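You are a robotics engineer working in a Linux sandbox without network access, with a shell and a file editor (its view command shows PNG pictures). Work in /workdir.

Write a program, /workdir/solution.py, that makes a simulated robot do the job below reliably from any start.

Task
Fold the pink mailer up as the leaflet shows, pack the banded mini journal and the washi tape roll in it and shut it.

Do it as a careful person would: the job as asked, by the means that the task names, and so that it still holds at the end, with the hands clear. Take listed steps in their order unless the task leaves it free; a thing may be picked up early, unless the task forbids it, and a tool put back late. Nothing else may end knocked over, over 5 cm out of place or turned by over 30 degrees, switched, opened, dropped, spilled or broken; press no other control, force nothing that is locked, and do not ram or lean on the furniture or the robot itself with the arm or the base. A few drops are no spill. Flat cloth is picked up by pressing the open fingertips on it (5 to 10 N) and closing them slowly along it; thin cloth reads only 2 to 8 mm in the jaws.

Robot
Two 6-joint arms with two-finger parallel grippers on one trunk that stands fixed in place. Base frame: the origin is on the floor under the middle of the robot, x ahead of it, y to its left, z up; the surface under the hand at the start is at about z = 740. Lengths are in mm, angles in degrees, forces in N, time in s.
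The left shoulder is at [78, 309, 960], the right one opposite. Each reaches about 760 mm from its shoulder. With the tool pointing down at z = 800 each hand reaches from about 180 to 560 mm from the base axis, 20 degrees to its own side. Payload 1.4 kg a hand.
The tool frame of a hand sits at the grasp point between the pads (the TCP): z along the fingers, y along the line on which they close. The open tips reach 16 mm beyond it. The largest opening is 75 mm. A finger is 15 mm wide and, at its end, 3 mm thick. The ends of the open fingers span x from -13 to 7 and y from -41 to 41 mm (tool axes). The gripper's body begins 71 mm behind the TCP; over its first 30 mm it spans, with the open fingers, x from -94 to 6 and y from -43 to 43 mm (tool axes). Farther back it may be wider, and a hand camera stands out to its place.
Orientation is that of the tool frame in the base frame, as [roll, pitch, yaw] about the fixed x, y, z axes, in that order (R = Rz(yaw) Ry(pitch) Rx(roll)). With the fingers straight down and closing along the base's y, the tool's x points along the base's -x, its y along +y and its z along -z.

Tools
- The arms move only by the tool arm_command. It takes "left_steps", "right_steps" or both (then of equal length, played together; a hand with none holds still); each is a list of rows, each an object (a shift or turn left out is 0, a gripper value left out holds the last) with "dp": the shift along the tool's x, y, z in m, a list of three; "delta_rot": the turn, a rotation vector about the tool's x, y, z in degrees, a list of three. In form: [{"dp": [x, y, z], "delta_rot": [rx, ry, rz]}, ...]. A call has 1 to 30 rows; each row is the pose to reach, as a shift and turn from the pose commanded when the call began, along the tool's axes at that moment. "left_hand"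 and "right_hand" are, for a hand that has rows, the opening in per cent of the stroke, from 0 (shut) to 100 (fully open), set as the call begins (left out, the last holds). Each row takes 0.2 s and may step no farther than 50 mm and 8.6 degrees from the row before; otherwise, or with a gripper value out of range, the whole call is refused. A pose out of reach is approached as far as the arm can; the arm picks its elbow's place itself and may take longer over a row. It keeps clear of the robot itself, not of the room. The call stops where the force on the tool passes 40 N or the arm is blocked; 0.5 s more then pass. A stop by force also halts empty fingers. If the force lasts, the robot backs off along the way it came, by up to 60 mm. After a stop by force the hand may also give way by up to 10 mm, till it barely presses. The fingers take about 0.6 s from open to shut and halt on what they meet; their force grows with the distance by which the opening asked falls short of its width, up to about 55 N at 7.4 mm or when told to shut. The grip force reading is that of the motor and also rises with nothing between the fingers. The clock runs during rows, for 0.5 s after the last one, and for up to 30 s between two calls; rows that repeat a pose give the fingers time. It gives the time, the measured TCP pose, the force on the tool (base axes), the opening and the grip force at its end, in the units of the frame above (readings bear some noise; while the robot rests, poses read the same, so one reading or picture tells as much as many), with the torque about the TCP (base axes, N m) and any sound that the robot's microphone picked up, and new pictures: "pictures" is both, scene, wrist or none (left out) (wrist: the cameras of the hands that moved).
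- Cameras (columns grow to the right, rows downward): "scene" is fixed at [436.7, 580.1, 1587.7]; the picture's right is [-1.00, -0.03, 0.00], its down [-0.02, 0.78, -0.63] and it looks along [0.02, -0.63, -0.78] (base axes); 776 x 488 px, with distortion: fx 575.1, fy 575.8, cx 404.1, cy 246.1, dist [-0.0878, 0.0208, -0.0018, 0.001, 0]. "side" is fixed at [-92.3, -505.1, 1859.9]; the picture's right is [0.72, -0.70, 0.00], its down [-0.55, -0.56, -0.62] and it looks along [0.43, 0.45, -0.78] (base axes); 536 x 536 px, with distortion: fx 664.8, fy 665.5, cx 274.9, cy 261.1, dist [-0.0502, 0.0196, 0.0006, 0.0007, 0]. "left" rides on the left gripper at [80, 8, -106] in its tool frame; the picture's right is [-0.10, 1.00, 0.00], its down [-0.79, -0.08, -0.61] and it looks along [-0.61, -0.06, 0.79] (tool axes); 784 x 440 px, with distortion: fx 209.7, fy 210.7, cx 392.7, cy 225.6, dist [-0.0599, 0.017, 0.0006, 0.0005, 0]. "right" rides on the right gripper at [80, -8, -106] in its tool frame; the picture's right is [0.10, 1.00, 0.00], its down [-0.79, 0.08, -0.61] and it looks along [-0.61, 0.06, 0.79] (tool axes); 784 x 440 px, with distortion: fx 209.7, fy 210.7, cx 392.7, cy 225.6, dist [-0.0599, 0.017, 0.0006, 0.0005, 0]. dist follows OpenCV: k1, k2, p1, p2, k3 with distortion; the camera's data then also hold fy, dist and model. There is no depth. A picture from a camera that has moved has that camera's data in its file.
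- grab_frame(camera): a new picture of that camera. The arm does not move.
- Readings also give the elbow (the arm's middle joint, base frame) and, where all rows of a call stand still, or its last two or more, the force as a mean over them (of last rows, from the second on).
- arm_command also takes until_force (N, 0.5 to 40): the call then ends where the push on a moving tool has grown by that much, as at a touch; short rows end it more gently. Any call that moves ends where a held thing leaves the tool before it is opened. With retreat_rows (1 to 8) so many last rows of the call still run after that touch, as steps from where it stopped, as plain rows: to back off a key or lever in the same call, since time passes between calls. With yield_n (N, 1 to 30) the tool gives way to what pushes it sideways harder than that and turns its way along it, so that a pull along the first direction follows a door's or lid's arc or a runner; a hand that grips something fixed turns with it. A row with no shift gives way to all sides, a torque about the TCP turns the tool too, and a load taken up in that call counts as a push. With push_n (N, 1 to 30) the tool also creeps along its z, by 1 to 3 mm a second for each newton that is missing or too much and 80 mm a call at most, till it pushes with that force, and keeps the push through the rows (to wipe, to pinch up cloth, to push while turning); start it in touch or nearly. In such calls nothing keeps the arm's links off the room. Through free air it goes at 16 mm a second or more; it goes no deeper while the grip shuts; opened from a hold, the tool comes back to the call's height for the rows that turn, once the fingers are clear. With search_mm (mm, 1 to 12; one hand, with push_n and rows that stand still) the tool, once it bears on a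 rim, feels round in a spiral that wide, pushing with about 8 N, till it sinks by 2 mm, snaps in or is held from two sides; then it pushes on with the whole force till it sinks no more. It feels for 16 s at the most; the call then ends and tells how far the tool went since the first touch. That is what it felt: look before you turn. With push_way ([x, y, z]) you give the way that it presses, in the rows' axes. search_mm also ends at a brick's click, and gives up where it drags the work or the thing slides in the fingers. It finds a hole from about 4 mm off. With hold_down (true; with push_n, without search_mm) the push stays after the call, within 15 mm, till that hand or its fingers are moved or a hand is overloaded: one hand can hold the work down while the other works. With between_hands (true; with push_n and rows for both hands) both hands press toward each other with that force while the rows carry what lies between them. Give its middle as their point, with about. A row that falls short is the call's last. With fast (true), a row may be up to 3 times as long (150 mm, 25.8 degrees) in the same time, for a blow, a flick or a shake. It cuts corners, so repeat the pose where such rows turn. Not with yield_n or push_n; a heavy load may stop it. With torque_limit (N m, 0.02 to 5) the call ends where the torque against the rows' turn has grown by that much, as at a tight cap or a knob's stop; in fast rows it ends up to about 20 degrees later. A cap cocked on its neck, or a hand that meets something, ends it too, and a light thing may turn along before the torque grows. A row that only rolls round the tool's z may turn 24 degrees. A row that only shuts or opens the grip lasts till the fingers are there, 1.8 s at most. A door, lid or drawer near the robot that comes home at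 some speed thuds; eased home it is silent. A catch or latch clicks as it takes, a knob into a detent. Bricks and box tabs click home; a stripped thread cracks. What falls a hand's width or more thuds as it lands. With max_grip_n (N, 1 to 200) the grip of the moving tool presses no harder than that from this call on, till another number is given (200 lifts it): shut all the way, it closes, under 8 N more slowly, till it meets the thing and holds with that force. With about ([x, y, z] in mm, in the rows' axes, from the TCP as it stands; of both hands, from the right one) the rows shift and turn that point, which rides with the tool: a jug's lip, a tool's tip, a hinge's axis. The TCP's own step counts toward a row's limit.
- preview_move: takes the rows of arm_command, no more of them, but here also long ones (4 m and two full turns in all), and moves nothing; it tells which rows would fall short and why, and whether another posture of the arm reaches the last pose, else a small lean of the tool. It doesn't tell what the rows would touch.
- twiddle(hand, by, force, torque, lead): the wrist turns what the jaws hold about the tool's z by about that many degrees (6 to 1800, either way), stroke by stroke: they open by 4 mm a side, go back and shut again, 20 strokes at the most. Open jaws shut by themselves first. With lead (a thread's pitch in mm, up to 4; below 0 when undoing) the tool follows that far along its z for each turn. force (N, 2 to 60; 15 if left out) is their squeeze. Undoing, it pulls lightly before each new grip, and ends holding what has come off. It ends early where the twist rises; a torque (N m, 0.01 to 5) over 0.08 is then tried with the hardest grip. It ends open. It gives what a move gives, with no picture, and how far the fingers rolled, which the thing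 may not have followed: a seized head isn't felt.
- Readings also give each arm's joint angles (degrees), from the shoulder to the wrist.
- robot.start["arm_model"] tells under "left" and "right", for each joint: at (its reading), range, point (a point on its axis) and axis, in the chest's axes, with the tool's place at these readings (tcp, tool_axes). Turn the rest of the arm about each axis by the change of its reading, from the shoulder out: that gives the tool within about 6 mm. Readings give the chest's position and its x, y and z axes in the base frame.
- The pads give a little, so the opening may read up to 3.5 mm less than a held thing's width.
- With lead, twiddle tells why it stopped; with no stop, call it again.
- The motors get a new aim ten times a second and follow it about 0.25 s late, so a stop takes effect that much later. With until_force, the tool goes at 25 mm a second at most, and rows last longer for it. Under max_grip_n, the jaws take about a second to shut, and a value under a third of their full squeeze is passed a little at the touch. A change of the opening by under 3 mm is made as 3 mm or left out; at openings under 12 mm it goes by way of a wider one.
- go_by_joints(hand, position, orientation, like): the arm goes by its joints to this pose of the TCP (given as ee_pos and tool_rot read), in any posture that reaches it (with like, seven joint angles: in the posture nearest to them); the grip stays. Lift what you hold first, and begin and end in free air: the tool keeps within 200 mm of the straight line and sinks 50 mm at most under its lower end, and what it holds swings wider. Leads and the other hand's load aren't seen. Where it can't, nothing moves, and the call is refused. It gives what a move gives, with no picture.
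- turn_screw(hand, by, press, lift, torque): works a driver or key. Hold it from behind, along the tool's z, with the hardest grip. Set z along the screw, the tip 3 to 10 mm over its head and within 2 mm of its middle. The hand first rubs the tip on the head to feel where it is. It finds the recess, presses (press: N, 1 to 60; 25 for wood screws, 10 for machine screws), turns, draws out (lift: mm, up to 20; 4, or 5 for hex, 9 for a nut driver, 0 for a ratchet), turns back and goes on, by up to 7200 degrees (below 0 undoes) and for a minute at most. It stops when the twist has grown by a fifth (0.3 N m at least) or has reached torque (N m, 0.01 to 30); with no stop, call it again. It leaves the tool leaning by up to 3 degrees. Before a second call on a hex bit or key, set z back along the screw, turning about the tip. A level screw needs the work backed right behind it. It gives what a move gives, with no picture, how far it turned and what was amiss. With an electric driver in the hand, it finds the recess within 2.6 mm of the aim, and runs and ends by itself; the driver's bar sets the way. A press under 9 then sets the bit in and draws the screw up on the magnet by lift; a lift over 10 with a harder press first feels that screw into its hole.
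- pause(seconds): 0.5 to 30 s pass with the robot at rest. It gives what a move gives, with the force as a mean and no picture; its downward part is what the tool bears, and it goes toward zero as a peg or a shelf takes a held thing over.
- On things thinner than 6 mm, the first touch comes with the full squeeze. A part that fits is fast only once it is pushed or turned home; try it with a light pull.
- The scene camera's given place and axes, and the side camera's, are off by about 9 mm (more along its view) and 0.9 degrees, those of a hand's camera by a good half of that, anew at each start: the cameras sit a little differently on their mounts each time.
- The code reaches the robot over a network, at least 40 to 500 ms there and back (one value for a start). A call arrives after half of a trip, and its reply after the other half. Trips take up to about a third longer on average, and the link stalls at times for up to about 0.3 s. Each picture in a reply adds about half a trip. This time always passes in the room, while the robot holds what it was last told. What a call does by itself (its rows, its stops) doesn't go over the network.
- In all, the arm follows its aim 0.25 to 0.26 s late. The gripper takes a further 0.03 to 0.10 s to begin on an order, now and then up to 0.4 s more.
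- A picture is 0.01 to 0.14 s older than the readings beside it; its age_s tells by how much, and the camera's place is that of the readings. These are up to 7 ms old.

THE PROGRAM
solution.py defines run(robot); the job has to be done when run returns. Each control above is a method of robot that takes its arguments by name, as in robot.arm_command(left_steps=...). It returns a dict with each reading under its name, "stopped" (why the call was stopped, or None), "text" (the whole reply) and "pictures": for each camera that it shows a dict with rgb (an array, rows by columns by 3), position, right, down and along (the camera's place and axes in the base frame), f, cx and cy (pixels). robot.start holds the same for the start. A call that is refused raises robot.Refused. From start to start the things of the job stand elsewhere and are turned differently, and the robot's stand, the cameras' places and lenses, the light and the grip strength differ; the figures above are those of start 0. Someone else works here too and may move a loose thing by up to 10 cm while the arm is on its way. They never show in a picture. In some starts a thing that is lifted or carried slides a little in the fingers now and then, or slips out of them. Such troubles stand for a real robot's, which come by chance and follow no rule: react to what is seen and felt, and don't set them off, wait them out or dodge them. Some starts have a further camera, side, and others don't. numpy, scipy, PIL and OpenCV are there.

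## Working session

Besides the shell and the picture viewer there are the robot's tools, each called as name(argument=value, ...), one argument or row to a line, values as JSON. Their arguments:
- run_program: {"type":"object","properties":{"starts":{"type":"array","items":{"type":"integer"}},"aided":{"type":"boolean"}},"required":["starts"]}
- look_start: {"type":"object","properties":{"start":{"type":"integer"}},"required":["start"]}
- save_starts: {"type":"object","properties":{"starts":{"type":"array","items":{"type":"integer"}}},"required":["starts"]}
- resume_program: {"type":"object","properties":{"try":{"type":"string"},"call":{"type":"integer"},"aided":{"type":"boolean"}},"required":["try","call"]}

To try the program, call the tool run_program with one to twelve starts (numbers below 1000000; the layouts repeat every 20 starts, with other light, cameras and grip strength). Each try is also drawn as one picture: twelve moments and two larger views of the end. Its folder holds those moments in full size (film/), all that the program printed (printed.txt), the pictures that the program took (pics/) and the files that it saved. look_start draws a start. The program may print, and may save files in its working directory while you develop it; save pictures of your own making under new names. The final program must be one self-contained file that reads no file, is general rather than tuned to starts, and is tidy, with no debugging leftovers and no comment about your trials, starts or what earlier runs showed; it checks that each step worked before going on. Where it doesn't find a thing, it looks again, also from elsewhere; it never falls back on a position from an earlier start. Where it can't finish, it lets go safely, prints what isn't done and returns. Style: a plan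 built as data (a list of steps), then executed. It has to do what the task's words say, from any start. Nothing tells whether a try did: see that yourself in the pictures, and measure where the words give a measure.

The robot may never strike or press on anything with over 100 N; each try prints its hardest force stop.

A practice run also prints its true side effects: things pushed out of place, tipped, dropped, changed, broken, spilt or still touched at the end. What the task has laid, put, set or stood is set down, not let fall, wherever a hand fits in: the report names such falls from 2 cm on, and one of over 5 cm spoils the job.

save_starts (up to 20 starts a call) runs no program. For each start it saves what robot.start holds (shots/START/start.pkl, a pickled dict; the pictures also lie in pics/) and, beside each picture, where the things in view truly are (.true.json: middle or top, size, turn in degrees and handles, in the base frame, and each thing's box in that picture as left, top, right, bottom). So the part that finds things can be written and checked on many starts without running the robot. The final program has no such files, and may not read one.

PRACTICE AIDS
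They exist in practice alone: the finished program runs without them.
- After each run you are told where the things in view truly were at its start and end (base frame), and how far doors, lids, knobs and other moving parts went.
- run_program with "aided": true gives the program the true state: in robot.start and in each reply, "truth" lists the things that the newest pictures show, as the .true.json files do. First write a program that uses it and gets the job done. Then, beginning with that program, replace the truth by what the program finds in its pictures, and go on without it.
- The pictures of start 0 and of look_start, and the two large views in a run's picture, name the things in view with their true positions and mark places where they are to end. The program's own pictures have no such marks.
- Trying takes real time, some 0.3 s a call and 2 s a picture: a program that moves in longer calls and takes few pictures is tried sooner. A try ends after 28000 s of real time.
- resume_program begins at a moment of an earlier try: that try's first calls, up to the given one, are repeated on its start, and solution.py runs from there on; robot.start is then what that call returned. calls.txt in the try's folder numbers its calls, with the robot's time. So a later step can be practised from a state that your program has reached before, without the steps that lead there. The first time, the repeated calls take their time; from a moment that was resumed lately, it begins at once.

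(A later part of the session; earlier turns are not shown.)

```bash
cd /workdir && sed -n 430,850p src/d_skills.py
```

```text
            self.go(hand, *[flap.astride(*row)[0] for row in rows], speed=50)
            self.rig.learn_lag(hand, 0.5)
        self.peek('up', hand)  #dev
        for row in ((82, 20, 42, 26), (90, 32, 42, 32), (92, 48, 42, 37), (92, 64, 42, 40)):
            pose, width = flap.astride(89, *row, 1)
            self.go(hand, pose, speed=30, width=width, max_grip_n=200, dwell=2)
            self.rig.learn_lag(hand, 0.4)
        self.peek('over', hand)  #dev
        arm.lag = free
        self.go(hand, flap.jaws((-31, 11), 90, 33), width=33, speed=25, dwell=1)
        self.rig.learn_lag(hand, 0.6)
        self.box = self.box.folded({hand + ' outer': 90, hand + ' top': 76, hand + ' inner': 103, hand + ' front ear': 90, hand + ' back ear': 90})
        self.go(hand, flap.jaws((-14.5, 16), 91, 22, pinch=2), width=22, speed=15, dwell=2)
        self.peek('w22', hand)  #dev
        arm.lag = free
        for attempt in range(3):
            if attempt:
                flap = SideFlap(self.box, hand)
                self.go(hand, flap.jaws((-16.5, 75), 90, 26, ahead=28), width=26, dwell=2)
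                self.go(hand, flap.jaws((-16.5, 16), 90, 26), speed=50)
            self.seat_tab(hand, clicks)
            self.box = self.box.folded({hand + ' top': 93, hand + ' inner': 86, 'front': 88})
            self.look(hand)
            require(hand + ' inner' in locked(self.box), 'the %s wall sprang back' % hand)
            self.press_wall(hand)
            if self.rig.clicks > clicks:
                return
        raise Trouble('the %s tab did not click home' % hand)

    def press_wall(self, hand):
        """Push a rolled wall all the way down from above."""
        def finger(height):
            return SideFlap(self.box, hand).jaws((-3.5, height), 90, 0, ahead=15)[0]

        self.go(hand, finger(72), width=0, speed=40, dwell=3)
        self.rig.settle(hand, 1)
        self.go(hand, finger(58), self.bearing_down(hand, finger(59), 16.5), speed=14, dwell=3)
        self.peek('pressed', hand, all=['front', 'back', hand + ' outer', hand + ' top', hand + ' inner'])  #dev
        self.go(hand, finger(63), finger(90), speed=50)

    def seat_tab(self, hand, clicks):
        """Pinch the foot of a rolled wall over its slot and stroke it down; with no new click, once more in a lighter pinch."""
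        flap, arm = SideFlap(self.box, hand), self.rig[hand]

        def pinch(height, force, pinch=0):
            return flap.jaws((-8, height), 91, 9, (0, -force), pinch=pinch)

        for widths in ((5, 11, 8), (12.5, 9)):
            for width in widths:
                self.go(hand, pinch(17, 2, 2), width=width, speed=15, dwell=3)
                print('  pinch', width, arm.width, self.rig.reply[hand + '_finger_force'])  #dev
            require(arm.width < 12, 'the %s wall did not close on its ears' % hand)
            self.peek('shut', hand, all=[hand + ' outer', hand + ' top', hand + ' inner'])  #dev
            self.go(hand, pinch(16, 6, 7), pinch(12, 13.5, 7), speed=15, dwell=3)
            self.peek('slid', hand, all=[hand + ' outer', hand + ' top', hand + ' inner'])  #dev
            self.go(hand, pinch(12, 2, 2), speed=30)
            if self.rig.clicks > clicks:
                break
        middle = apply(inv(flap.frame) @ arm.pose, TIP - [0, 0, 26])[1]
        self.box = Mailer(shift(*flap.frame[:3, 1] * (middle + 3.2)) @ self.box.frame, self.box.angles)
        flap = SideFlap(self.box, hand)
        self.go(hand, flap.jaws((-16.5, 14), 90, 26), width=26, speed=60, dwell=1)
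        self.peek('open', hand)  #dev
        self.go(hand, flap.jaws((-16.5, 68), 90, 26, ahead=28), speed=50)

    def take_flap(self, hand):
        """Take a side flap by its inner wall."""
        if hand in self.grips:
            return
        if self.box.corners_of(hand + ' inner')[:, 2].max() > TABLE + 30:
            self.bite(hand, *flap_grip(hand), 30)
        else:
            self.scoop(hand)

    def crease_flap(self, hand):
        self.take_flap(hand)
        self.break_top(hand)

    def twist_wall(self, wall):
        """With an ear in the right hand, bend its wall far over; the left hand turns the rest of the mailer against it."""
        ear, (before, lean, skew, stance, after) = 'right %s ear' % wall, TWISTS[wall]
        way = [self.stand(self.box, *place) for place in before]
        way[-1] = way[-1].toward(self.stand(self.box, *after[0]), max(0, self.box.angles[wall] / 86))
        if wall == 'back':
            self.bring(self.box.placed(*place_of(self.box.frame), 20))
        self.bring(*way)
        self.look()
        slip = np.linalg.norm(gap(self.grips['left'][1], flap_grip('left')[1])[3:])
        print('  slip %.1f' % slip)  #dev
        require(slip < 9, 'the mailer slid in the fingers')
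        self.bite('right', *ear_grip('right', wall, lean), 55, skew)
        self.bring(self.box.folded({wall: 160, ear: -8}).placed(*stance))
        self.peek('twisted', 'right')  #dev
        self.rig.wait(22)
        self.bring(*[self.stand(self.box.folded({wall: 86, ear: 0}), *place) for place in after])
        self.let_go('right')

    def prepare_wall(self, hand):
        creased = self.box.angles[hand + ' top'] > 32
        self.take_flap(hand)
        if not creased:
            self.break_top(hand)
        self.lift_wall(hand)

    def roll_right_wall(self):
        self.right_front()
        self.roll_wall('right')

    def take_front(self, hand):
        self.bite(hand, *FRONT_GRIP, 34)

    def fetch(self, *place):
        """Unless the mailer is at this place, slide it there by its front wall, or by its lid if that is in the hand."""
        off = gap(self.box.frame, self.stand(self.box, *place).frame)
        if np.linalg.norm(off[:2]) < 25 and abs(off[5]) < 7 or self.box.angles['lid'] > 30:
            return
        if 'left' not in self.grips or self.grips['left'][0] != 'lid':
            self.change_hold((Job.take_front, 'left'))
        self.park('right')
        self.bring(self.stand(self.box, *place), press=-1)
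        self.look()
        self.rig.learn_lag('left')
        self.bring(self.stand(self.box, *place), press=-1)
        self.rig['left'].lag *= 0.3
        self.bring(self.box, press=4)

    def lean_lid(self, hand):
        """Push the lid back a little, so that its wing is out of a side flap's way."""
        def finger(angle, off, force=0):
            P = self.box.folded({'lid': angle}).panel('lid')
            turn = rot(z=place_of(self.box.frame)[2]) @ leaning(hand, 31, 40, -52)
            return pushing(tip_at(apply(P, (68 * SIDE[hand], 85, off)), turn), P[:3, 2] * -force)

        rest = self.box.angles['lid']
        self.reach(hand, finger(rest, 25)[0], 0)
        self.go(hand, finger(rest, 8), finger(-12, 3, 1), speed=50)
        self.rig.learn_lag(hand, 0.6)
        self.go(hand, finger(-18, 3, 1), speed=30, dwell=5)
        self.peek('leant', hand, all=['back', 'lid'])  #dev
        self.go(hand, finger(rest, 25), speed=50)
        self.box = self.box.folded({'lid': -5})
        self.look(hand)
        require(self.box.angles['back'] + self.box.angles['lid'] < 94, 'the lid still leans over the floor')

    def seek_item(self, name, views, middle, span):
        """How clearly the views show an item near middle, and the frame under it."""
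        found, off_mailer = [], self.obstacles([])
        for face, base in product(ITEMS[name].faces, (4, 0)):
            score, frame = PATTERNS[face].seek(views, 16 + base, middle, span, self.box)
            if (self.room(frame[:3, 3], ['board']) < 0) == (base > 0) and off_mailer(frame[:3, 3]) > 18:
                found.append((score, shift(z=base) @ frame))
        return max(found, key=lambda row: row[0], default=(0, frame))

    def grasp(self, name, frame):
        """The pose in which the right hand takes an item most easily."""
        item, things = ITEMS[name], self.obstacles(['leaflet'])

        def pose(turn, lean, skew):
            return frame @ rot(z=turn) @ tip_at((0, -item.offset, 4), leaning('right', skew, lean))

        def ease(way):
            poses = [shift(z=z) @ pose(*way) for z in (0, 45)]
            q = inverse('right', np.array(poses))[0]
            room = self.rig.clearance('right', q, things)[:, [0, 2, 3]].min()
            return min(8, leeway('right', poses)) + min(10, room) / 3 - abs(way[1] - 29) / 10 - abs(way[2]) / 4 - abs(q[0, 5]) / 100

        return pose(*max(product(item.turns, (36, 29, 22, 15), item.skews), key=ease))

    def pick(self, name):
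        item = ITEMS[name]
        middle = self.fixtures['board'][:2, 3]
        frame = self.spot(name, lambda views: self.seek_item(name, views, middle, 200), middle, 90)
        for _ in range(4):
            self.reach('right', shift(z=45) @ self.grasp(name, frame), STROKE)
            self.go('right', self.rig['right'].aim)
            score, seen = self.seek_item(name, self.eyes.views(), frame[:2, 3], 30)
            print('  hover', round(score, 2), place_of(seen))  #dev
            require(score > 0.6, 'the %s is no longer there' % name)
            T, frame = self.grasp(name, seen), seen
            if np.linalg.norm(gap(shift(z=45) @ T, self.rig['right'].aim)) < 25:
                break
        self.go('right', shift(z=45) @ T, shift(z=20) @ T, speed=70)
        self.rig.settle('right', 1)
        self.go('right', T, speed=25)
        self.go('right', T, width=0, max_grip_n=item.squeeze, dwell=7)
        print('  gripped', name, self.rig['right'].width)  #dev
        self.taken = T
        self.check_item(name)
        self.go('right', shift(z=35) @ T, speed=70)
        self.check_item(name)

    def pack(self, name):
        """Set an item down on the floor; it is carried low, and the hand leans to the front, away from the lid."""
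        hand, item, arm = 'right', ITEMS[name], self.rig['right']

        def over(height, x=item.place):
            return self.level() @ tip_at((x, -19 - height / 20, CARD + 4 + height), leaning(hand, 0, 29))

        def carry(*poses, speed):
            self.check_item(name)
            require(self.go(hand, *poses, speed=speed), 'the arm was stopped with the %s in its hand' % name)
            self.check_item(name)

        if self.packed(name):
            return
        self.pick(name)
        self.approach(hand, lambda: over(40, 162))
        carry(over(40, 155), over(74, 140), over(74), over(45), speed=100)
        self.rig.settle(hand)
        carry(over(12), speed=50)
        self.rig.settle(hand, 1)
        carry(over(-1), over(-1), speed=14)
        self.peek('down', hand)  #dev
        self.taken = None
        self.go(hand, over(0), width=item.width + 7, dwell=3)
        self.go(hand, over(75), shift(z=15) @ back_off(over(75), 30), speed=60)
        require(self.packed(name), 'the %s is not to be seen in the mailer' % name)

    def check_item(self, name):
        require(abs(self.rig['right'].width - ITEMS[name].width) < 3.5, 'the %s is not fast in the hand' % name)

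    def packed(self, name):
        """Whether the item is seen to lie in the mailer."""
        grid = apply(self.level(), np.mgrid[-72:73:2, -44:45:2, 19:20][..., 0].transpose(1, 2, 0))
        area = 4 * np.sum(evidence(self.eyes.views(), ITEMS[name].colour, grid, self.box, inside=True) > 0)
        print('  packed?', name, area)  #dev
        return area > ITEMS[name].area

    def pin_contents(self, hand, *turn):
        self.pin(hand, (-12, -10, CARD + 16), leaning(hand, *turn), 15)

    def fold_wing(self, hand, goal=158):
        """Sweep a wing round, nearly onto the lid, with the shut fingers; the upright lid comes along a little."""
        s, name, arm, rest = SIDE[hand], hand + ' wing', self.rig[hand], self.box.angles['lid']

        def finger(angle, radius=40, force=0):
            C = self.box.folded({'lid': np.interp(angle, (-25, 40, 70, 120), (rest, 12, 11, 3)) if force or angle < 0 else 3}).hinge(name)
            turn = rot(z=place_of(self.box.frame)[2]) @ leaning(hand, *[np.interp(angle, (0, 80, 155), row) for row in WING_SWEEPS[hand]])
            point = apply(C, polar(-s * 48, radius, angle) - polar(0, 5, angle + 90))
            return pushing(self.swung(hand, tip_at(point, turn) @ shift(x=4)), C[:3, :3] @ polar(0, force, angle + 90))

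        self.approach(hand, lambda: self.swung(hand, back_off(finger(-25, 45)[0], 25)), 0)
        self.go(hand, finger(-25, 45), speed=60)
        self.rig.settle(hand, 2)
        free = arm.lag.copy()
        for angle in (0, 20, 40, 55, 70, 88, 110, 135, goal - 10, goal):
            self.go(hand, finger(angle, force=2), speed=60)
            self.peek('wing %d' % angle, hand, 'scene side', all=['back', 'lid', name])  #dev
            require(self.rig.learn_lag(hand, 0.6) < 20, 'the %s is caught' % name)
        self.rig.wait(22)
        arm.lag = free
        self.go(hand, *[finger(a) for a in (135, 115, 95, 75)], finger(65, 50), back_off(finger(65, 55)[0], 40), speed=70)
        self.box = self.box.folded({name: 90, 'lid': 3})

    def bend_tuck(self, hand, goal=122):
        """Bend the tuck flap in the jaws as far as the wrist turns, and then on with one finger."""
        (name, grip), arm = TUCK_GRIP, self.rig[hand]

        def finger(angle, width, force):
            P = self.box.folded({'lid': 2, name: angle}).panel(name)
            turn = self.box.hinge(name) @ upright(np.interp(angle, (80, 130), (74, 66)), 40, 1)
            turn[:3, 3] = 0
            drag = (60 - force * (32 + 100 * cos(angle))) / (100 * sin(angle)) if force else 0
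            return pushing(tip_at(apply(P, (35, 32, -1.5)), turn, -width / 2), P[:3, :3] @ (0, drag, force), TIP - [0, width / 2, 0])

        if self.box.angles['lid'] > 18:
            return self.crimp_tuck(hand)
        self.bite(hand, name, grip, 40, min(18, 70 - self.box.angles[name]), 32)
        for angle, force in ((25, 4), (50, 3.5), (78, 2.5)):
            self.box = self.box.folded({name: max(angle, self.box.angles[name])})
            T = self.box.panel(name) @ grip
            self.go(hand, pushing(T, self.box.panel('lid')[:3, 2] * -force, apply(inv(T), self.box.panel(name)[:3, 3])), speed=50)
            self.peek('tuck', hand)  #dev
        self.grips.pop(hand)
        for angle, width, force in ((80, 3, 4), (84, 9, 6), (90, 16, 6), (98, 26, 5.5), (goal, 28, 5)):
            self.go(hand, finger(angle, width, force), width=width, speed=40)
            self.peek('tuck %d' % angle, hand, all=['lid', 'flap'])  #dev
        self.insist(hand, self.box.folded({name: goal}).panel(name)[:3, 2])
        self.peek('bent', hand, all=['lid', 'flap'])  #dev
        self.rig.wait(4)
        self.go(hand, finger(90, 28, 3), finger(60, 28, 0), back_off(finger(52, 28, 0)[0], 50), speed=50)
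        self.box = self.box.folded({name: 70})

    def crimp_tuck(self, hand):
        """Bend the tuck flap of a half shut lid anew, between a fingertip on the lid and a pad against the flap's edge."""
        def jaws(lid, flap, up=0, width=None):
            rear = on_lid('lid', 78, lid)
            _, y, z = rear - on_lid('flap', 51.5, lid, flap)
            width = width or np.sqrt(y * y + z * z - 13 ** 2)
            turn = upright(90 + np.degrees(np.arctan2(z, y) + np.arcsin(13 / np.hypot(y, z))), 46, 1)
            return self.level() @ shift(z=up) @ tip_at(rear, turn, -width / 2), width

        self.approach(hand, lambda: jaws(self.box.angles['lid'], self.box.angles['flap'], 32, STROKE)[0], STROKE)
        lid, flap = self.box.angles['lid'], self.box.angles['flap']
        self.go(hand, jaws(lid, flap, 8, STROKE)[0], speed=40)
        self.rig.settle(hand, 1)
        self.go(hand, jaws(max(lid, 50), flap, 0, STROKE)[0], speed=30, dwell=1)
        self.peek('lean', hand, all=['lid', 'flap'])  #dev
        for angles in ((52, max(flap, 58)), (50, 72), (46, 86), (40, 100), (34, 112), (28, 124), (24, 134)):
            pose, width = jaws(*angles)
            self.go(hand, pose, width=width, max_grip_n=20, speed=30, dwell=2)
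            self.peek('crimp %s %.0f' % (angles, width), hand, all=['lid', 'flap'])  #dev
        self.rig.wait(10)
        self.go(hand, jaws(36, 85, 0, STROKE)[0], width=STROKE, max_grip_n=200, speed=40, dwell=1)
        self.go(hand, jaws(36, 85, 40, STROKE)[0], speed=50)
        self.box = self.box.folded({'lid': 40, 'flap': 76})
        self.look(hand)

    def shut_lid(self, hand):
        """With a fingertip on the tuck flap and one on the lid, lead the flap in behind the front wall and press the lid down."""
        if self.box.angles['lid'] > 18 and self.box.angles['flap'] < 66:
            self.crimp_tuck(hand)
        arm = self.rig[hand]

        def jaws(point, tilt, across, force):
            return pushing(self.level() @ tip_at(point, upright(90 + tilt, 46, 1), across), self.level()[:3, :3] @ force, TIP + [0, across, 0])

        def astride(lid, flap, off=0):
            """The fingers balance both creases. A lid that has been shut before is slack, and the mailer then gives way a little."""
            rest = self.box.angles
            slack, lid = rest['lid'] > 18, max(lid, rest['lid'] + 4 * (not off))
            on_flap = 0 if off else min(5, 1 + (flap - rest['flap']) / 10)
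            behind = 0 if off else np.interp(flap, (96, 114), (0, 2.5 if slack else 5.5))
            tilt = max(-12, lid + flap / 2 - 90)
            width = (35 * sin(flap) + FACE * (1 - cos(flap))) / cos(lid - tilt) + np.clip((118 - flap) / 3, 1, 8)
            point = on_lid('flap', 35, lid, flap) + polar(0, off, lid + flap) + (0, 5 * (slack and flap > 110), 0)
            return jaws(point, tilt, width / 2, -polar(0, on_flap, lid + flap) - polar(0, behind, lid)), width

        def on_top(lid, tilt, width, force, off=0):
            return jaws(on_lid('lid', 67, lid) + (0, 0, off), tilt, -width / 2, down(force))

        def ready(off=8):
            return astride(-90, self.box.angles['flap'], off)

        self.approach(hand, lambda: shift(z=20) @ ready()[0][0], ready()[1])
        self.go(hand, ready()[0], speed=40)
        self.rig.settle(hand, 1)
        free = arm.lag.copy()
        for row in ((0, 72), (8, 84), (10, 96), (14, 106), (22, 114), (33, 119), (44, 120), (54, 120), (62, 120), (70, 119)):
            if row[1] > self.box.angles['flap']:
                pose, width = astride(*row)
                self.go(hand, pose, width=width, max_grip_n=200, speed=35)
                self.peek('tuck %s' % (row,), hand, all=['lid', 'flap'])  #dev
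                self.rig.learn_lag(hand, 0.5)
        arm.lag = (free + arm.lag) / 2
        for row in ((71, 30, 44, 3.5), (75, 12, 56, 4.5), (84, 0, 62, 5)):
            self.go(hand, on_top(*row), width=row[2], speed=25)
            self.peek('down %d' % row[0], hand, all=['lid', 'flap'])  #dev
        arm.lag = free
        self.go(hand, on_top(92, 0, 62, 10), speed=14, dwell=2)
        self.peek('down', hand, all=['lid', 'flap'])  #dev
        self.rig.wait(20)
        self.box = self.box.folded({'lid': 90, 'flap': 90})
        self.go(hand, on_top(90, 0, 62, 0), on_top(90, 0, 62, 0, 50), speed=40)
        self.peek('shut', hand, all=['lid', 'flap'])  #dev

    def press_lid(self, hand):
        """Press the lid home near its front edge."""
        self.pin(hand, (10, -28, WALL + CARD), leaning(hand, 60, 30), 12)
        self.rig.wait(15)
        proud = apply(inv(self.level()) @ self.rig[hand].pose, TIP)[2] - WALL - CARD
        print('  proud %.1f' % proud)  #dev
        self.unpin(hand)
        self.box = self.box.folded({'lid': 90, 'flap': 90})
        require(proud < 7, 'something keeps the lid from shutting')

    def wait_clear(self):
        self.rig.wait(20)

    def change_hold(self, hold):
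        """End the present hold, park the free hands and take up the new one."""
        old, self.hold = self.hold, hold
        if old and old[1] in self.grips:
            self.let_go(old[1])
        elif old and old[1] in self.pins:
            self.unpin(old[1])
        for hand in HANDS:
            if hand not in self.grips and not (hold and hand == hold[1]):
                self.park(hand)
        if hold:
            if old:
                self.look()
            hold[0](self, *hold[1:])

    def withdraw(self, hand):
        """Stop pressing, open the jaws a little if they hold something, and draw the fingers out."""
        arm = self.rig[hand]
        arm.lag, T = 0.3 * arm.lag, arm.pose
        if hand not in self.grips and self.clear(hand):
            return
        self.go(hand, T, speed=60)
        self.go(hand, T, width=min(STROKE, arm.width + 15 * (arm.width > 1)), max_grip_n=200, dwell=2)
        self.draw_back(hand)
        self.grips.pop(hand, None)
        self.pins.discard(hand)

    def regroup(self):
        """After trouble: put down what is held, take both hands away and look."""
        if self.taken is not None and self.rig['right'].width > 10:
            self.reach('right', shift(z=35) @ self.taken)
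            self.go('right', shift(z=10) @ self.taken, speed=60)
            self.go('right', self.taken, speed=14)
            self.withdraw('right')
        self.taken = None
        for hand in [hand for hand in self.grips if self.rig[hand].width <= 1 or hand == 'right']:
            self.withdraw(hand)
        if self.grips:
            with suppress(Trouble):
                self.look()
            place = place_of(self.box.frame) if self.pins or self.grips['left'][0] != 'left inner' else (368, 205, -93)
            with suppress(Trouble):
                self.bring(self.stand(self.box, *place), speed=60)
        for hand in sorted(HANDS, key=lambda hand: hand in self.pins):
            self.withdraw(hand)
        self.hold = None
        if self.eyes.calibrated:
            with suppress(Trouble):
                self.look()
            self.change_hold(None)
            self.look()
```

```bash
cd /workdir && cat src/dev.py && cat r.py lg.sh p1.py
```

```text
# ---------------------------------------------------------------- development only
import pickle, os, sys, time, builtins, traceback
np.set_printoptions(precision=1, suppress=True, linewidth=200)
def print(*a):
    with open('log.txt','a') as f: builtins.print(*a,file=f)
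def things(r):
    t=r.get('truth')
    if isinstance(t,dict): t=t.get('things',t)
    return {x['name']:x for x in t or []}
def tname(n):
    return 'pink mailer '+{'front':'front wall','back':'back wall','lid':'lid','flap':'tuck flap'}.get(n,n.replace('wing','lid wing').replace('outer','outer wall').replace('inner','inner wall').replace('top','wall top'))
def short(n): return ''.join(w[0] for w in n.split()) if ' ' in n else n
def true_box(t,box):
    from scipy.optimize import least_squares
    known=[n for n in CREASES if tname(n) in t]; ang={n:t[tname(n)]['now'] if n in known else box.angles[n] for n in CREASES}
    free=[n for n in CREASES if n not in known]
    def make(x): return Mailer(nudged(box.frame,x[:6]),{**ang,**{n:ang[n]+v for n,v in zip(free,x[6:])}})
    def res(x):
        M=make(x); P=M.panels(); r=[0.02*x]
        if 'pink mailer' in t: r.append(apply(M.frame,[0,0,1.5])-t['pink mailer']['centre']-[0,0,0.3])
        for n in known:
            c=t[tname(n)]; H=P[n]; p=np.array(c['pivot'])-H[:3,3]+[0,0,0.3]; ax=np.array(c['axis'])
            r+=[(p@H[:3,1:3])*0.7,60*np.cross(ax,H[:3,0])]
        return np.concatenate(r)
    return make(least_squares(res,np.zeros(6+len(free)),diff_step=None,x_scale=1,max_nfev=6).x),known
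class Spy:
    def __init__(s,robot,n=0): s.r=robot; s.n=n; s.start=robot.start; s.Refused=robot.Refused; s.truth={}
    def __getattr__(s,k):
        def f(**a):
            r=getattr(s.r,k)(**a); s.n+=1
            if k=='grab_frame': s.truth.update(things(r))
            if r.get('stopped'):
                h='left' if 'left hand' in r['stopped'] else 'right'; print(s.n,'STOP',r['stopped'][:70] if 'left the tool' in r['stopped'] else (r['stopped'][:260],r[h+'_ee_pos'],r[h+'_contact_force'],r[h+'_joint angles']))
            for l in r['text'].split('\n'):
                if 'out of reach' in l:
                    h=l.split()[0]; print(s.n,'!! out of reach',h,l[l.find('(row'):][:90],r.get(h+'_ee_pos'),r.get(h+'_tool_rot'))
                elif 'sound' in l or 'heard' in l: print(s.n,'!!',l[:150])
            return r
        return f
def pack_view(v): return dict(pic={**{k:x for k,x in v.picture.items() if k!='rgb'}},png=cv2.imencode('.png',v.picture['rgb'])[1],pose=v.pose.copy(),doubt=v.doubt,balls=v.balls,white=v.white)
PEEK=''; CHEAT=True
SHORT={'find the mailer': 'survey', 'lift a side flap to carry it by': 'scoop1', 'fold up the back wall': 'back', 'fold up the front wall': 'front', 'fold in the right back ear': 'rbe', 'fold in the right front ear': 'rfe', 'crease the right side wall': 'scoop2', 'stand the right side wall': 'stand', 'roll the right inner wall in': 'roll', 'lean the lid back': 'lean', 'fold in the left back ear': 'lbe', 'fold in the left front ear': 'lfe', 'crease the left side wall': 'lift', 'stand the left side wall': 'stand2', 'roll the left inner wall in': 'roll2', 'pack the washi tape': 'pack1', 'pack the journal': 'pack2', 'fold the left lid wing': 'wing1', 'fold the right lid wing': 'wing2', 'fold the tuck flap': 'bend', 'shut the lid': 'shut',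 'press the lid home': 'press', 'see that it stays shut': 'end'}
PLAN=[p._replace(title=SHORT.get(p.title,p.title)) for p in PLAN]
class DevJob(Job):
    def __init__(s,robot,state=None):
        if state: Eyes.__init__=lambda e,rig: setattr(e,'rig',rig)
        Job.__init__(s,Spy(robot)); s.gauge=np.eye(4); s.step=''; s.hold=None; s.cheats=0
        if state:
            d=pickle.load(open('/workdir/runs/%s/st_%d.pkl'%state,'rb')); s.rig.robot.n=state[1]
            for h in HANDS: s.rig[h].agreed=True; s.rig[h].__dict__.update(d[h])
            s.box=s.seen=Mailer(d['frame'],d['angles']); s.__dict__.update(d['more']); s.eyes.__dict__.update(d['eyes'])
        raw=s.eyes.views
        def views(*a,**k):
            s.rig.robot.truth={}; V=raw(*a,**k); s.shots=[pack_view(v) for v in V]; return V
        s.eyes.views=views
    def mark(s,tag=''):
        n=s.rig.robot.n; d={h:s.rig[h].__dict__ for h in HANDS}
        d.update(frame=s.box.frame,angles=s.box.angles,more={k:v for k,v in s.__dict__.items() if k not in ('rig','box','seen','eyes','shots','hold')}|{'hold':s.hold and (s.hold[0].__name__,)+s.hold[1:]},eyes={k:v for k,v in s.eyes.__dict__.items() if k not in ('rig','views')})
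        pickle.dump(d,open('st_%d.pkl'%n,'wb')); print('MARK',n,tag,'t=%.0f'%s.rig.reply['time'],s.box.stance().round().astype(int),' '.join('%s=%.0f'%(short(n),a) for n,a in s.box.angles.items() if abs(a)>2))
    def true(s):
        M,known=true_box(s.rig.robot.truth,Mailer(inv(s.gauge)@s.box.frame,s.box.angles)); return Mailer(s.gauge@M.frame,M.angles),known
    def diff(s,M,known,all=None,least=2.5):
        o=['%s%s%.0f%s'%(short(n),'=' if n in known else '~',M.angles[n],'' if all else '(%.0f)'%s.box.angles[n]) for n in (all or CREASES) if all or abs(M.angles[n]-s.box.angles[n])>=least]
        d=gap(np.eye(4),inv(s.box.frame)@M.frame)
        if np.abs(d).max()>=1.5: o.append('off %s'%d.round().astype(int))
        return o,d
    def peek(s,tag='',hand=None,cam='scene',all=None):
        o=[]
        if PEEK=='all' or s.step in PEEK.split():
            s.rig.robot.truth={}
            for c in cam.split(): s.rig.robot.grab_frame(camera=c)
            o=s.diff(*s.true(),all)[0]
        for h in (hand or '').split():
            a=s.rig[h]; R=s.box.frame[:3,:3].T
            o.append('| err %s F %s w %.1f'%(R@(apply(a.pose,TIP)-apply(a.aim,TIP)),R@a.force,a.width))
        print(' ',s.rig.robot.n,tag,' '.join(o))
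    def survey(s):
        Job.survey(s)
        if s.rig.robot.truth:
            s.gauge=np.eye(4); M=true_box(s.rig.robot.truth,s.box)[0]; M=true_box(s.rig.robot.truth,M)[0].placed(*place_of(M.frame)); s.gauge=s.box.frame@inv(M.frame); print('  gauge',place_of(s.box.frame)-place_of(M.frame),'miss',s.eyes.miss.std().round(2))
    def look(s,hand=None):
        prior,before,grips=s.box,s.seen,dict(s.grips)
        try: Job.look(s,hand)
        except Trouble: s.note(prior,before,grips,hand,'LOST'); raise
        s.note(prior,before,grips,hand,'JUMP %s'%(place_of(s.box.frame)-place_of(prior.frame)) if np.linalg.norm(gap(prior.frame,s.box.frame))>25 else '')
    def note(s,prior,before,grips,hand,tag):
        if not s.rig.robot.truth: return
        M,known=s.true(); o,d=s.diff(M,known,least=4); n=s.rig.robot.n
        pickle.dump(dict(shots=s.shots,prior=(prior.frame,prior.angles),before=(before.frame,before.angles),true=(M.frame,M.angles),known=known,held=bool(grips),grip=next((s.rig[h].pose for h in grips),None),hand=hand,step=s.step),open('look_%04d.pkl'%n,'wb'))
        e={k:np.linalg.norm(M.corners_of(k)-s.box.corners_of(k),axis=1).max() for k in known+['floor']}; k=max(e,key=e.get); far=e['floor']>5
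        print(' ',n,'look %.0f %s'%(e[k],short(k)),' '.join(o),tag,'CHEAT'*bool(CHEAT and e[k]>7))
        if CHEAT and e[k]>7:
            s.cheats+=1; s.box=Mailer(M.frame if far else s.box.frame,M.angles)
            if not s.grips: s.box=s.box.placed(*place_of(s.box.frame))
            s.seen=s.box; s.grips={h:(k,inv(s.box.panel(k))@s.rig[h].pose) for h,(k,_) in s.grips.items()}
def play(robot,state=None,first=None,last=None):
    j=DevJob(robot,state); names=[p.title for p in PLAN]; t0=time.time(); j.troubles=[]
    i0=names.index(first) if first else 0; i1=names.index(last)+1 if last else len(PLAN)
    if isinstance(j.hold,tuple): j.hold=(getattr(Job,j.hold[0]),)+j.hold[1:]
    plan=[p._replace(action=(DevJob.survey,)) if p.title=='survey' else p for p in PLAN[i0:i1]]
    try:
        SETUP(j); left=execute(j,plan); t=j.rig.robot.truth
        builtins.print('LEFT '+left[0].title if left else 'done',j.troubles,j.cheats,'cheats',j.rig.clicks,'clicks %.0fs'%(time.time()-t0))
    except Exception as e:
        print(traceback.format_exc()[-900:]); builtins.print('CRASH',j.step,j.rig.robot.n,repr(e)[:80]); j.eyes.views()
def SETUP(j): pass
import sys,glob,re
# r.py RUN [pattern]: digest of the logs of a batch
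for d in sorted(glob.glob('/workdir/runs/%s_start*'%sys.argv[1]),key=lambda x:int(x.split('start')[-1])):
    try: L=open(d+'/log.txt').read().split('\n')
    except: continue
    pat=sys.argv[2] if len(sys.argv)>2 else r'^\w+: |TROUBLE|regrouped|STOP(?!.*left the tool)|out of reach|thud|look (1[0-9]|[2-9][0-9])|Error'
    print('==',d.split('/')[-1]); [print(l[:int(sys.argv[3]) if len(sys.argv)>3 else 170]) for l in L if re.search(pat,l)]
#!/bin/sh
# lg.sh RUN [from-regex] [lines]: narrow log
grep -v agreed runs/$1/log.txt | sed -n "/${2:-.}/,\$p" | sed -E 's/ (lt|li|rt|ri)=[89][0-9]\([89][0-9]\)//g; s/lfe=90.*//; s/  +/ /g; s/off \[ ?-?[0-2] -?[0-2] -?[0-3] -?[01] -?[01] -?[01]\]//' | cut -c1-${4:-130} | head -${3:-60}
import re
def sub(f,a,b,n=1):
    s=open('src/%s.py'%f).read(); assert s.count(a)>=1,(f,a); assert n==0 or s.count(a)==n,(f,a,s.count(a)); open('src/%s.py'%f,'w').write(s.replace(a,b))
```

```bash
cd /workdir && grep -n "^def \|^class " src/c_vision.py && sed -n '/^def locked/,/^def find/p' src/c_vision.py | head -130
```

```text
12:def panel_masks():
19:def rim_samples(step=5.0):
39:def lineage():
52:def unit(v):
56:def given_pose(picture):
62:class View:
185:def ramp(values, none, full):
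189:def pinkness(tones):
193:def rosy(tones):
197:def tinted(tones):
201:def table_top(tones):
205:def sky_blue(tones):
209:def green(tones):
213:def plain(tones):
217:def navy(tones):
221:def evidence(views, likeness, grid, screen=None, inside=False):
233:def scan(views, likeness, parts, middle, span, cell, yaws, screen=None):
255:def ring(radius, x=0, y=0):
259:def line(*corners):
263:def oblong(x, y):
267:class Pattern:
281:def on_leaflet(xs, ys):
297:def flat_doubt(distance, angle):
302:def find(box, views):
309:def frames_of(box):
314:def fit(box, views, doubt, reaches=(16, 8, 4, 3)):
350:def support(box, views):
356:def coverage(box, views):
366:def climb(box, views, variants):
381:def refolded(box):
389:def displaced(box):
394:def locked(box):
400:def follow(box, before, views, grip=None, held=()):
def locked(box):
    """The creases that rolled side walls keep from moving."""
    sides = [side for side in HANDS if box.angles[side + ' top'] + box.angles[side + ' inner'] > 170 and box.angles[side + ' outer'] > 85]
    return [name for name in CREASES if name.split()[0] in sides and 'wing' not in name]


def follow(box, before, views, grip=None, held=()):
    """The mailer in the views, where it is expected as box and was last seen as before.
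    grip is the pose of a hand that has it aloft, and held are the panels that are in a hand."""
    starts = [view.pose for view in views]

    def fitted(guess, *others):
        for view, start in zip(views, starts):
            view.pose = start
        creases = np.array([min(14, 5 + max(abs(guess.angles[name] - other.angles[name]) for other in others) / 3) for name in CREASES])
        creases[np.isin(CREASES, locked(guess))] = 0.1
        return fit(guess, views, np.r_[(8, 8, 2, 0.7, 0.7, 3) if grip is None else (8, 8, 8, 5, 5, 5), creases])[0]

    def slipped(box):
        for angle in (-15, -5, 5, 15):
            yield Mailer(grip @ rot(y=angle) @ inv(grip) @ box.frame, box.angles)

    def sprung(box):
        return (other for other in refolded(box) if all(np.allclose(other.panel(name), box.panel(name)) for name in held))

    box = climb(box.placed(*place_of(box.frame)), views, displaced) if grip is None else climb(box, views, slipped)
    found = fitted(box, before)
    if grip is None and support(found, views) < 0.5:
        found = max(found, fitted(climb(find(box, views), views, displaced), before), key=coverage(box, views))
    other = climb(found, views, sprung)
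    return found if other is found else fitted(other, before, found)
```

```bash
cd /workdir && ./lg.sh 136_start49 "MARK 308" 45 170
```

```text
MARK 308 stand t=511 [378 202 -88 0 0 0] front=78 back=66 lfe=-7 lbe=-7 lt=46 li=11 rfe=80 rbe=88 ro=49 rt=44 ri=10
 314 look 2 rt rt=39(44) 
 323 look 2 ro lt~40(46) rt=39(45) 
 328 front front=93(77) rfe=88(80) rt=39(45) ri=14(11) off [ 3 -5 0 0 -1 0] | err [-1.1 -5.1 -1.4] F [ 1. -2.6 0.4] w 0.0
 336 up back=85(89) lid=14(9) lw=1(-2) rfe=94(80) rbe=96(90) ro=91(48) ri=-12(11) off [-6 -3 -1 0 0 0] | err [-12.3 6.5 24.9] F [ 4.3 -3.3 6.2] w 56.9
 341 over back=85(89) lid=14(9) lw=1(-2) rfe=97(80) rbe=101(90) ro=91(48) rt=88(45) ri=-42(11) off [-6 -2 -1 0 0 0] | err [-27.3 3.5 49.2] F [ 4.1 -8.8 25. ] w 33.3
 344 w22 back=86(89) lid=13(9) rt=96(76) ri=63(103) off [-3 -3 -1 0 0 0] | err [-27.4 5.7 9.3] F [-4.6 -0. 1.1] w 21.3
 pinch 5 4.2 0.1
 pinch 11 10.9 0.1
 pinch 8 6.8 0.1
 348 shut ro=89 rt=96 ri=64 off [-2 -3 -1 0 0 0] | err [-21.9 1.6 4.8] F [-1.9 0.5 0.5] w 6.8
 350 slid ro=89 rt=98 ri=61 off [-2 -3 -1 0 0 0] | err [-26.2 -0.9 5.3] F [-5.1 0.6 11.2] w 6.4
 pinch 12.5 12.3 0.0
 pinch 9 8.2 0.0
 354 shut ro=89 rt=97 ri=62 off [ 0 -3 -1 0 0 1] | err [-24.1 -0.3 -0.9] F [-6. 1.6 -0.6] w 8.2
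 356 slid ro=89 rt=98 ri=61 off [ 1 -3 -1 0 0 1] | err [-25.9 -1.7 3. ] F [-7. 0.8 11.8] w 7.9
 359 open back=86(89) lid=12(9) rt=97(76) ri=61(103) off [26 -4 -1 0 0 1] | err [-8.8 -0.6 4.9] F [-5.5 3.1 0.4] w 26.1
 364 look 69 ri rt=69(94) ri=41(85) JUMP [ -3.1 -25.8 0.5] 
roll: the right wall sprang back
MARK 364 TROUBLE roll t=598 [374 197 -88 0 0 0] front=86 back=87 lid=10 flap=4 lfe=-6 lbe=-8 lw=-2 lt=45 li=11 rfe=89 rbe=89 ro=65 rt=94 ri=85
 368 look 72 ri rt=69(96) ri=41(87) 
 379 look 86 ri rt=58(95) ri=36(88) 
 385 look 84 ri rt=58(93) ri=36(88) 
MARK 385 regrouped t=618 [372 198 -88 0 0 -1] front=86 back=85 lid=11 lfe=-6 lbe=-7 lt=45 li=13 rfe=84 rbe=88 ro=48 rt=93 ri=88
 394 look 78 ri ro=51(46) rt=58(88) ri=36(87) 
 route lack -1 [ 70.5 141.1 145.1 186.6] [ 0.2 34.7 45.6 76.7]
 402 front front=68(85) back=86(89) ro=52(46) rt=58(88) ri=36(87) off [ 2 -8 -1 0 0 0] | err [-1.3 0.5 1.8] F [ 1.2 -1.1 0.1] w 0.0
 411 up front=68(85) back=85(89) lid=13(9) rfe=86(83) ro=83(46) rt=58(88) ri=34(87) off [ 2 -10 -1 -1 0 0] | err [ 3.1 1.7 -0.2] F [ 3.3 -1.3 -0.3] w 57.5
 416 over front=68(85) back=84(89) lid=14(9) rfe=93(83) ro=90(46) rt=56(88) off [ 1 -10 -2 0 0 0] | err [ 0.7 -3.1 9.5] F [ 6.9 -4. 6.7] w 26.4
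418 STOP stopped in row 4 (right hand): the held thing left the tool; the comma
 423 w22 front=67(85) back=85(89) lid=13(9) rt=50(76) ri=110(103) off [ 1 -9 -1 0 0 0] | err [-4.5 5.3 1.9] F [ 5.7 -3.3 3.5] w 23.3
 pinch 5 10.7 17.0
 pinch 11 8.5 40.1
 pinch 8 8.8 27.1
 427 shut ro=90 rt=55 ri=124 off [ 0 -9 -1 0 0 0] | err [0.6 4.6 0.7] F [ 1.5 -0.4 1.6] w 8.8
 429 slid ro=90 rt=57 ri=122 off [ 0 -9 -2 0 0 0] | err [0.5 4.3 6.8] F [-0.2 -0.2 15.8] w 8.6
 pinch 12.5 9.8 29.1
 pinch 9 10.5 15.2
 433 shut ro=90 rt=54 ri=123 off [ 0 -9 -2 0 0 0] | err [ 0.3 5.3 -0. ] F [ 1.4 -0.1 1.4] w 10.5
 435 slid ro=90 rt=55 ri=122 off [ 0 -9 -2 0 0 0] | err [-0.9 4.3 6.2] F [ 0. 0.7 15.6] w 10.0
 438 open front=66(85) back=85(89) lid=13(9) rt=41(76) ri=116(103) off [ 1 -8 -1 0 0 0] | err [-5.4 7. 3.6] F [-1.7 0.6 1.1] w 26.5
 443 look 65 ri front=66(80) rfe=84(90) ro=79(90) rt=51(93) ri=64(86) 
 449 pressed front=68 back=84 ro=55 rt=45 ri=70 | err [-5.2 0.4 6.1] F [-1.1 -0.5 14.9] w 0.0
 pinch 5 4.2 0.0
 pinch 11 10.8 0.1
```

```bash
cd /workdir && sed -n '/^def fit/,/^def locked/p' src/c_vision.py; cat ol.py | head -50
```

```text
def fit(box, views, doubt, reaches=(16, 8, 4, 3)):
    """Move the mailer, its creases and the cameras onto the edges in the pictures.
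    doubt is how far the mailer's six freedoms and its creases may be off. Gives the mailer and the covariance."""
    count = len(doubt)
    prior = inv(block_diag(np.diag(np.square(doubt)), *[view.doubt for view in views]))
    x, given, starts = np.zeros(len(prior)), box, [view.pose for view in views]
    for reach in reaches:
        seen = []
        for view in views:
            index, points, pixels, normals, outline = view.edges(box)
            offsets, clear = view.match(pixels, normals, outline, reach)
            frames = frames_of(box)[RIM_PANEL[index]]
            local = np.einsum('nji,nj->ni', frames[:, :3, :3], points - frames[:, :3, 3])
            seen.append((RIM_PANEL[index], local, pixels + offsets[:, None] * normals, normals, clear * np.where(outline, 1, 0.35)))
        for scale in np.array([0.6, 0.35, 0.2]) * reach + 0.3:
            frames, A, b = frames_of(box), prior.copy(), -prior @ x
            for k, (view, (panel, local, found, normals, weight)) in enumerate(zip(views, seen)):
                points = np.einsum('nij,nj->ni', frames[panel, :3, :3], local) + frames[panel, :3, 3]
                pixels = view.project(points)
                miss = np.sum((found - pixels) * normals, 1)
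                pull = np.sum((view.project(points + 0.1 * np.eye(3)[:, None]) - pixels) * normals, 2).T * 10
                J = np.zeros((len(miss), len(x)))
                J[:, :6] = np.c_[pull, np.radians(np.cross(points - box.frame[:3, 3], pull))]
                levers = np.cross(points[:, None] - frames[1:, :3, 3], pull[:, None])
                J[:, 6:count] = np.radians(np.sum(levers * frames[1:, :3, 0], 2)) * CARRIED[panel]
                J[:, count + 6 * k:][:, :6] = -np.c_[pull, np.radians(np.cross(points - view.pose[:3, 3], pull))]
                weight = weight / (1 + (miss / scale) ** 2) ** 2 / max(2.0, reach / 2) ** 2
                A += J.T @ (J * weight[:, None])
                b += J.T @ (weight * miss)
            x = x + np.linalg.solve(A, b)
            box = Mailer(nudged(given.frame, x[:6]), {name: given.angles[name] + d for name, d in zip(CREASES, x[6:])})
            for view, start, step in zip(views, starts, x[count:].reshape(-1, 6)):
                view.pose = nudged(start, step)
    return box, inv(A)


def support(box, views):
    """The share of the mailer's outline that the views bear out."""
    expected, seen = sum(view.support(box) for view in views)
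    return seen / max(expected, 30)


def coverage(box, views):
    """A function that tells how well variants of the mailer cover the pink in the views, in square mm."""
    sizes = [np.linalg.norm(box.dots() - view.pose[:3, 3], axis=1).min() / view.picture['f'] for view in views]

    def covered(variant):
        corners = variant.corners()
        return sum(view.overlap(corners) * size ** 2 for view, size in zip(views, sizes))
    return covered


def climb(box, views, variants):
    """Go from variant to variant of the mailer for as long as it then covers the pink markedly better."""
    covered = coverage(box, views)
    for _ in range(20):
        other = max(variants(box), key=covered)
        if covered(other) < covered(box) + MARKED:
            break
        box = other
    return box


MARKED = 500
FLAP_STATES = [(0, 0, 0), (0, 50, 10), (25, 45, 10), (50, 50, 10), (52, 55, 63), (75, 70, 70), (90, 93, 86)]


def refolded(box):
    for name, change in product(CREASES, (-80, -40, -15, 15, 40, 80)):
        if (-75 if 'wing' in name else -20) < box.angles[name] + change < 125:
            yield box.folded({name: box.angles[name] + change})
    for side, angles in product(HANDS, FLAP_STATES):
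        yield box.folded(dict(zip((side + ' outer', side + ' top', side + ' inner'), angles)))


def displaced(box):
    for step, size in product(np.diag([1, 1, 0.5]), (-40, -12, 12, 40)):
        yield box.placed(*place_of(box.frame) + size * step)


def locked(box):
import pickle,time,itertools
for _f in ('a_core','b_model','c_vision','c2_eyes','c3_push','d1_bench','d_skills'): exec(open('/workdir/src/%s.py'%_f).read())
np.set_printoptions(precision=1, suppress=True, linewidth=200)
def state(run,n):
    d=pickle.load(open('/workdir/runs/%s/st_%d.pkl'%(run,n),'rb')); return Mailer(d['frame'],d['angles']),d
NM=list(PANELS); DT=[]
for n in NM:
    m=np.ones((420,400),np.uint8); cv2.fillPoly(m,[np.round(CORNERS[n][:,:2]+200).astype(np.int32)],0); DT.append(cv2.distanceTransform(m,cv2.DIST_L2,5))
DT=np.array(DT)
def dist(F,P):
    L=np.einsum('kji,knj->kni',F[:,:3,:3],P[None]-F[:,None,:3,3]); c=np.clip(np.round(L[...,:2]+200),0,399).astype(int)
    return np.hypot(DT[np.arange(len(F))[:,None],c[...,1],c[...,0]],L[...,2]).min(0)-1.5
def fine(width):
    b=[]
    for z in np.arange(14,-34,-3.):
        back=np.interp(-z,[-14,-7,0,11,22,33],[-2,-11,-20,-35,-50,-98]); r=np.interp(-z,[-14,-7,0,11,22,33],[3,4,5,8,12,15])/2
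        for x in np.linspace(back+r,7-r,2+int((7-back)/5)): b+=[(x,s*(width/2+r),z-r+2,r) for s in (-1,1)]
    return np.array(b)
def room(hand,T,F,width=0,other=None,skip=0):
    q=inverse(hand,T)[0]; b=arm_shape(hand,q,width); f=fine(width); f[:,:3]=apply(T,f[:,:3]); c=np.vstack([b,f]); c=c[np.linalg.norm(c[:,:3]-apply(T,TIP),axis=1)>skip]
    r=[(dist(F,c[:,:3])-c[:,3]).min(),(c[:,2]-c[:,3]-TABLE).min(),leeway(hand,[T])]
    if other is not None: r.append((np.linalg.norm(b[:,None,:3]-other[:,:3],axis=2)-other[:,3]-b[:,3:]).min())
    return np.array(r)
def frames(b): P=b.panels(); return np.array([P[n] for n in NM])
def search(hand,cases,other=None,width=0,H=range(-30,181,15),L=range(0,81,10),S=range(-180,180,20),top=4,wts=(1,1,0.7,0.3),skip=0):
    trees=[frames(b) for b,_ in cases]; out=[]
    for h,l,s in itertools.product(H,L,S):
        Ts=[tip_at(p,rot(z=place_of(b.frame)[2])@leaning(hand,h,l,s)) for b,p in cases]
        if leeway(hand,Ts)<2: continue
        r=np.min([room(hand,T,t,width,other,skip) for T,t in zip(Ts,trees)],0); out.append(((r*wts[:len(r)]).min(),(h,l,s),r))
    out.sort(key=lambda x:-x[0])
    for o in out[:top]: print('  %.1f'%o[0],o[1],o[2])
def margins(hand,T,F,width=0,other=None,skip=14,push=None):
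    q,sp=inverse(hand,T); b=arm_shape(hand,q,width); f=fine(width); f[:,:3]=apply(T,f[:,:3]); c=np.vstack([b,f]); c=c[np.linalg.norm(c[:,:3]-apply(T,TIP),axis=1)>skip]
    far=np.linalg.norm(c[:,:3]-apply(T,TIP),axis=1); need=np.clip((far-10)/60,0.15,1)
    r=[((dist(F,c[:,:3])-c[:,3])/need).min(),((c[:,2]-c[:,3]-TABLE)/need).min(),min((q-JOINT_LOW).min(),(JOINT_HIGH-q).min())*1.2,sp/2,(off_block(b[:,:3],BEAM)-b[:,3]).min()*0.7]
    r.append(99 if other is None else (np.linalg.norm(b[:,None,:3]-other[:,:3],axis=2)-other[:,3]-b[:,3:]).min()*0.4)
    return np.array(r)
def optimise(f,starts,step,n=250,cap=14,seed=0):
    rng=np.random.default_rng(seed); out=[]
    def sc(x): r=f(x); return -np.log(np.exp(-np.minimum(r,cap+10)/3).sum())*3,r
    for x in starts:
        x=np.array(x,float); v,r=sc(x)
        for k in range(n):
            y=x+rng.normal(size=len(x))*step*(rng.random(len(x))<0.45)*(1-0.75*k/n); w,q=sc(y)
            if w>v: x,v,r=y,w,q
        out.append((v,x,r))
    for v,x,r in sorted(out,key=lambda o:-o[0]): print('  %.1f'%v,x.round().astype(int),r.reshape(-1,6).min(0) if r.size%6==0 else r)
def arm_at(h,T,w=0): return arm_shape(h,inverse(h,T)[0],w)
```

```bash
cd /workdir && for d in runs/13[0-6]_start*; do grep -h "pinch 5 " $d/log.txt 2>/dev/null | awk '{printf "%s/%d ", $3,$4}'; done; echo; grep -h " up " runs/13[0-6]_start*/log.txt | sed -E 's/.*err (\[[^]]*\]).*/\1/' | tr '\n' ' ' | cut -c1-1500; echo; grep -h " over " runs/13[0-6]_start*/log.txt | sed -E 's/.*err (\[[^]]*\]).*/\1/' | tr '\n' ' ' | cut -c1-1500
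```

```text
8.6/38 8.6/35 8.6/30 8.6/31 8.5/40 8.5/35 8.5/35 8.7/31 8.6/30 8.6/34 4.2/0 10.7/17 4.2/0 8.6/35 10.1/19 10.7/16 10.3/14 8.8/34 8.8/25 8.5/35 8.6/37 8.7/32 8.8/29 8.6/34 
[0.1 0.7 2.4] [ 0.9 -0.9 -0.1] [0.1 0.  3.4] [0.7 0.2 0.9] [-1.   0.4  4.5] [ 1.9 -0.   1.2] [-0.8 -0.3  3.1] [1.4 0.6 1.6] [-0.9  0.1  3.5] [ 1.9 -0.5 -1.3] [-12.3   6.5  24.9] [ 3.1  1.7 -0.2] [ 1.1 -0.7 -0.3] [-1.5 -0.1 -2.1] [-2.4 -0.8 -3.3] [-0.4  0.8 -0.1] [-1.6  1.   6.1] [1.  0.5 1.3] [-2.1  0.2  3.9] [2.  0.4 2.1] [-0.3  1.   2.7] [ 1.1 -0.1  0.5] 

[ 0.  -0.4  5.5] [1.  1.9 2.6] [-0.2 -0.4  5.8] [1.2 2.6 2.3] [-1.7  0.1  5.6] [0.8 2.2 3. ] [-0.5 -0.3  4.9] [1.2 1.5 2.8] [1.8 0.2 3.3] [0.4 0.9 3.4] [-27.3   3.5  49.2] [ 0.7 -3.1  9.5] [2.  1.1 6.1] [ 3.  -0.8  4.4] [ 3.  -0.4  2.6] [ 2.8 -0.3  3. ] [-1.5  0.6  5.8] [0.4 2.5 2.2] [-4.1  1.1  4.1] [1.1 3.2 2. ] [ 1.  -0.5  5.3] [1.3 1.  2.6] 
```

```bash
cd /workdir && grep -n -B4 -A3 "STOP\|was stopped" runs/136_start42/log.txt | grep -v agreed | head -24 | cut -c1-330; echo; grep -n -B5 -A2 "was stopped" runs/136_start59/log.txt | grep -v agreed| head -14 | cut -c1-400
```

```text
24-MARK 72 survey t=111 [294 130 -54   0   0  -1] 
25-  80 look 2 lid   
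26-  worth -21 of 10 [293.7 129.9 -54.5]
27-  86 look 2 ro off [ 0  1 -2  0  0  0]  
28:91 STOP ('stopped in row 2 (left hand): the force on the tool passed its limit at 40 N (the readings are from after the stop); the commanded pose is now the measured one', [235.6, 71.7, 760.4], [-2.0, 0.8, -0.3], [40.5, 34.0, 0.0, 118.7, 33.2, 57.8, -50.0])
31-  pushed left [137. -75.   0.] 6 to [275.3 221.6 -75.1]
--
152-  551 look 4 lfe lt=44(48) off [ 0 -1 -2  0  0 -1]  
153-MARK 551 stand2 t=855 [403  99 -88   0   0   0] front=87 back=89 lfe=82 lbe=87 lo=48 lt=48 li=10 rfe=90 rbe=90 ro=90 rt=93 ri=86
154-  557 up | err [0.7 0.2 0.9] F [-1.3 -0.7 -1.4] w 56.6
155-  561 over | err [1.2 2.6 2.3] F [-1.5 -2.1  2.9] w 27.1
156:563 STOP stopped in row 6 (left hand): the held thing left the tool; the comman
159-  567 w22 | err [ 6.1  5.3 -0. ] F [ 4.   5.3 -2.8] w 22.0

25-  79 look 1 front   
26-  worth -22 of 12 [256.6 227.4 -87.9]
27-  route lack -2 [155.5 138.2 131.9 528.8] [ 19.1  15.3  -6.4 451.3]
28-81 !! out of reach left (row 14: the arm would meet the robot's body; short by 6.0 mm and 2.0 degrees) [198.9, 419.8, 792.8] [-156.8, 0.9, 137.0]
30:scoop1: the left arm was stopped on its way
31-MARK 82 TROUBLE scoop1 t=125 [257 227 -88   0   0  -1] 
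32-  86 look 1 lw   
```

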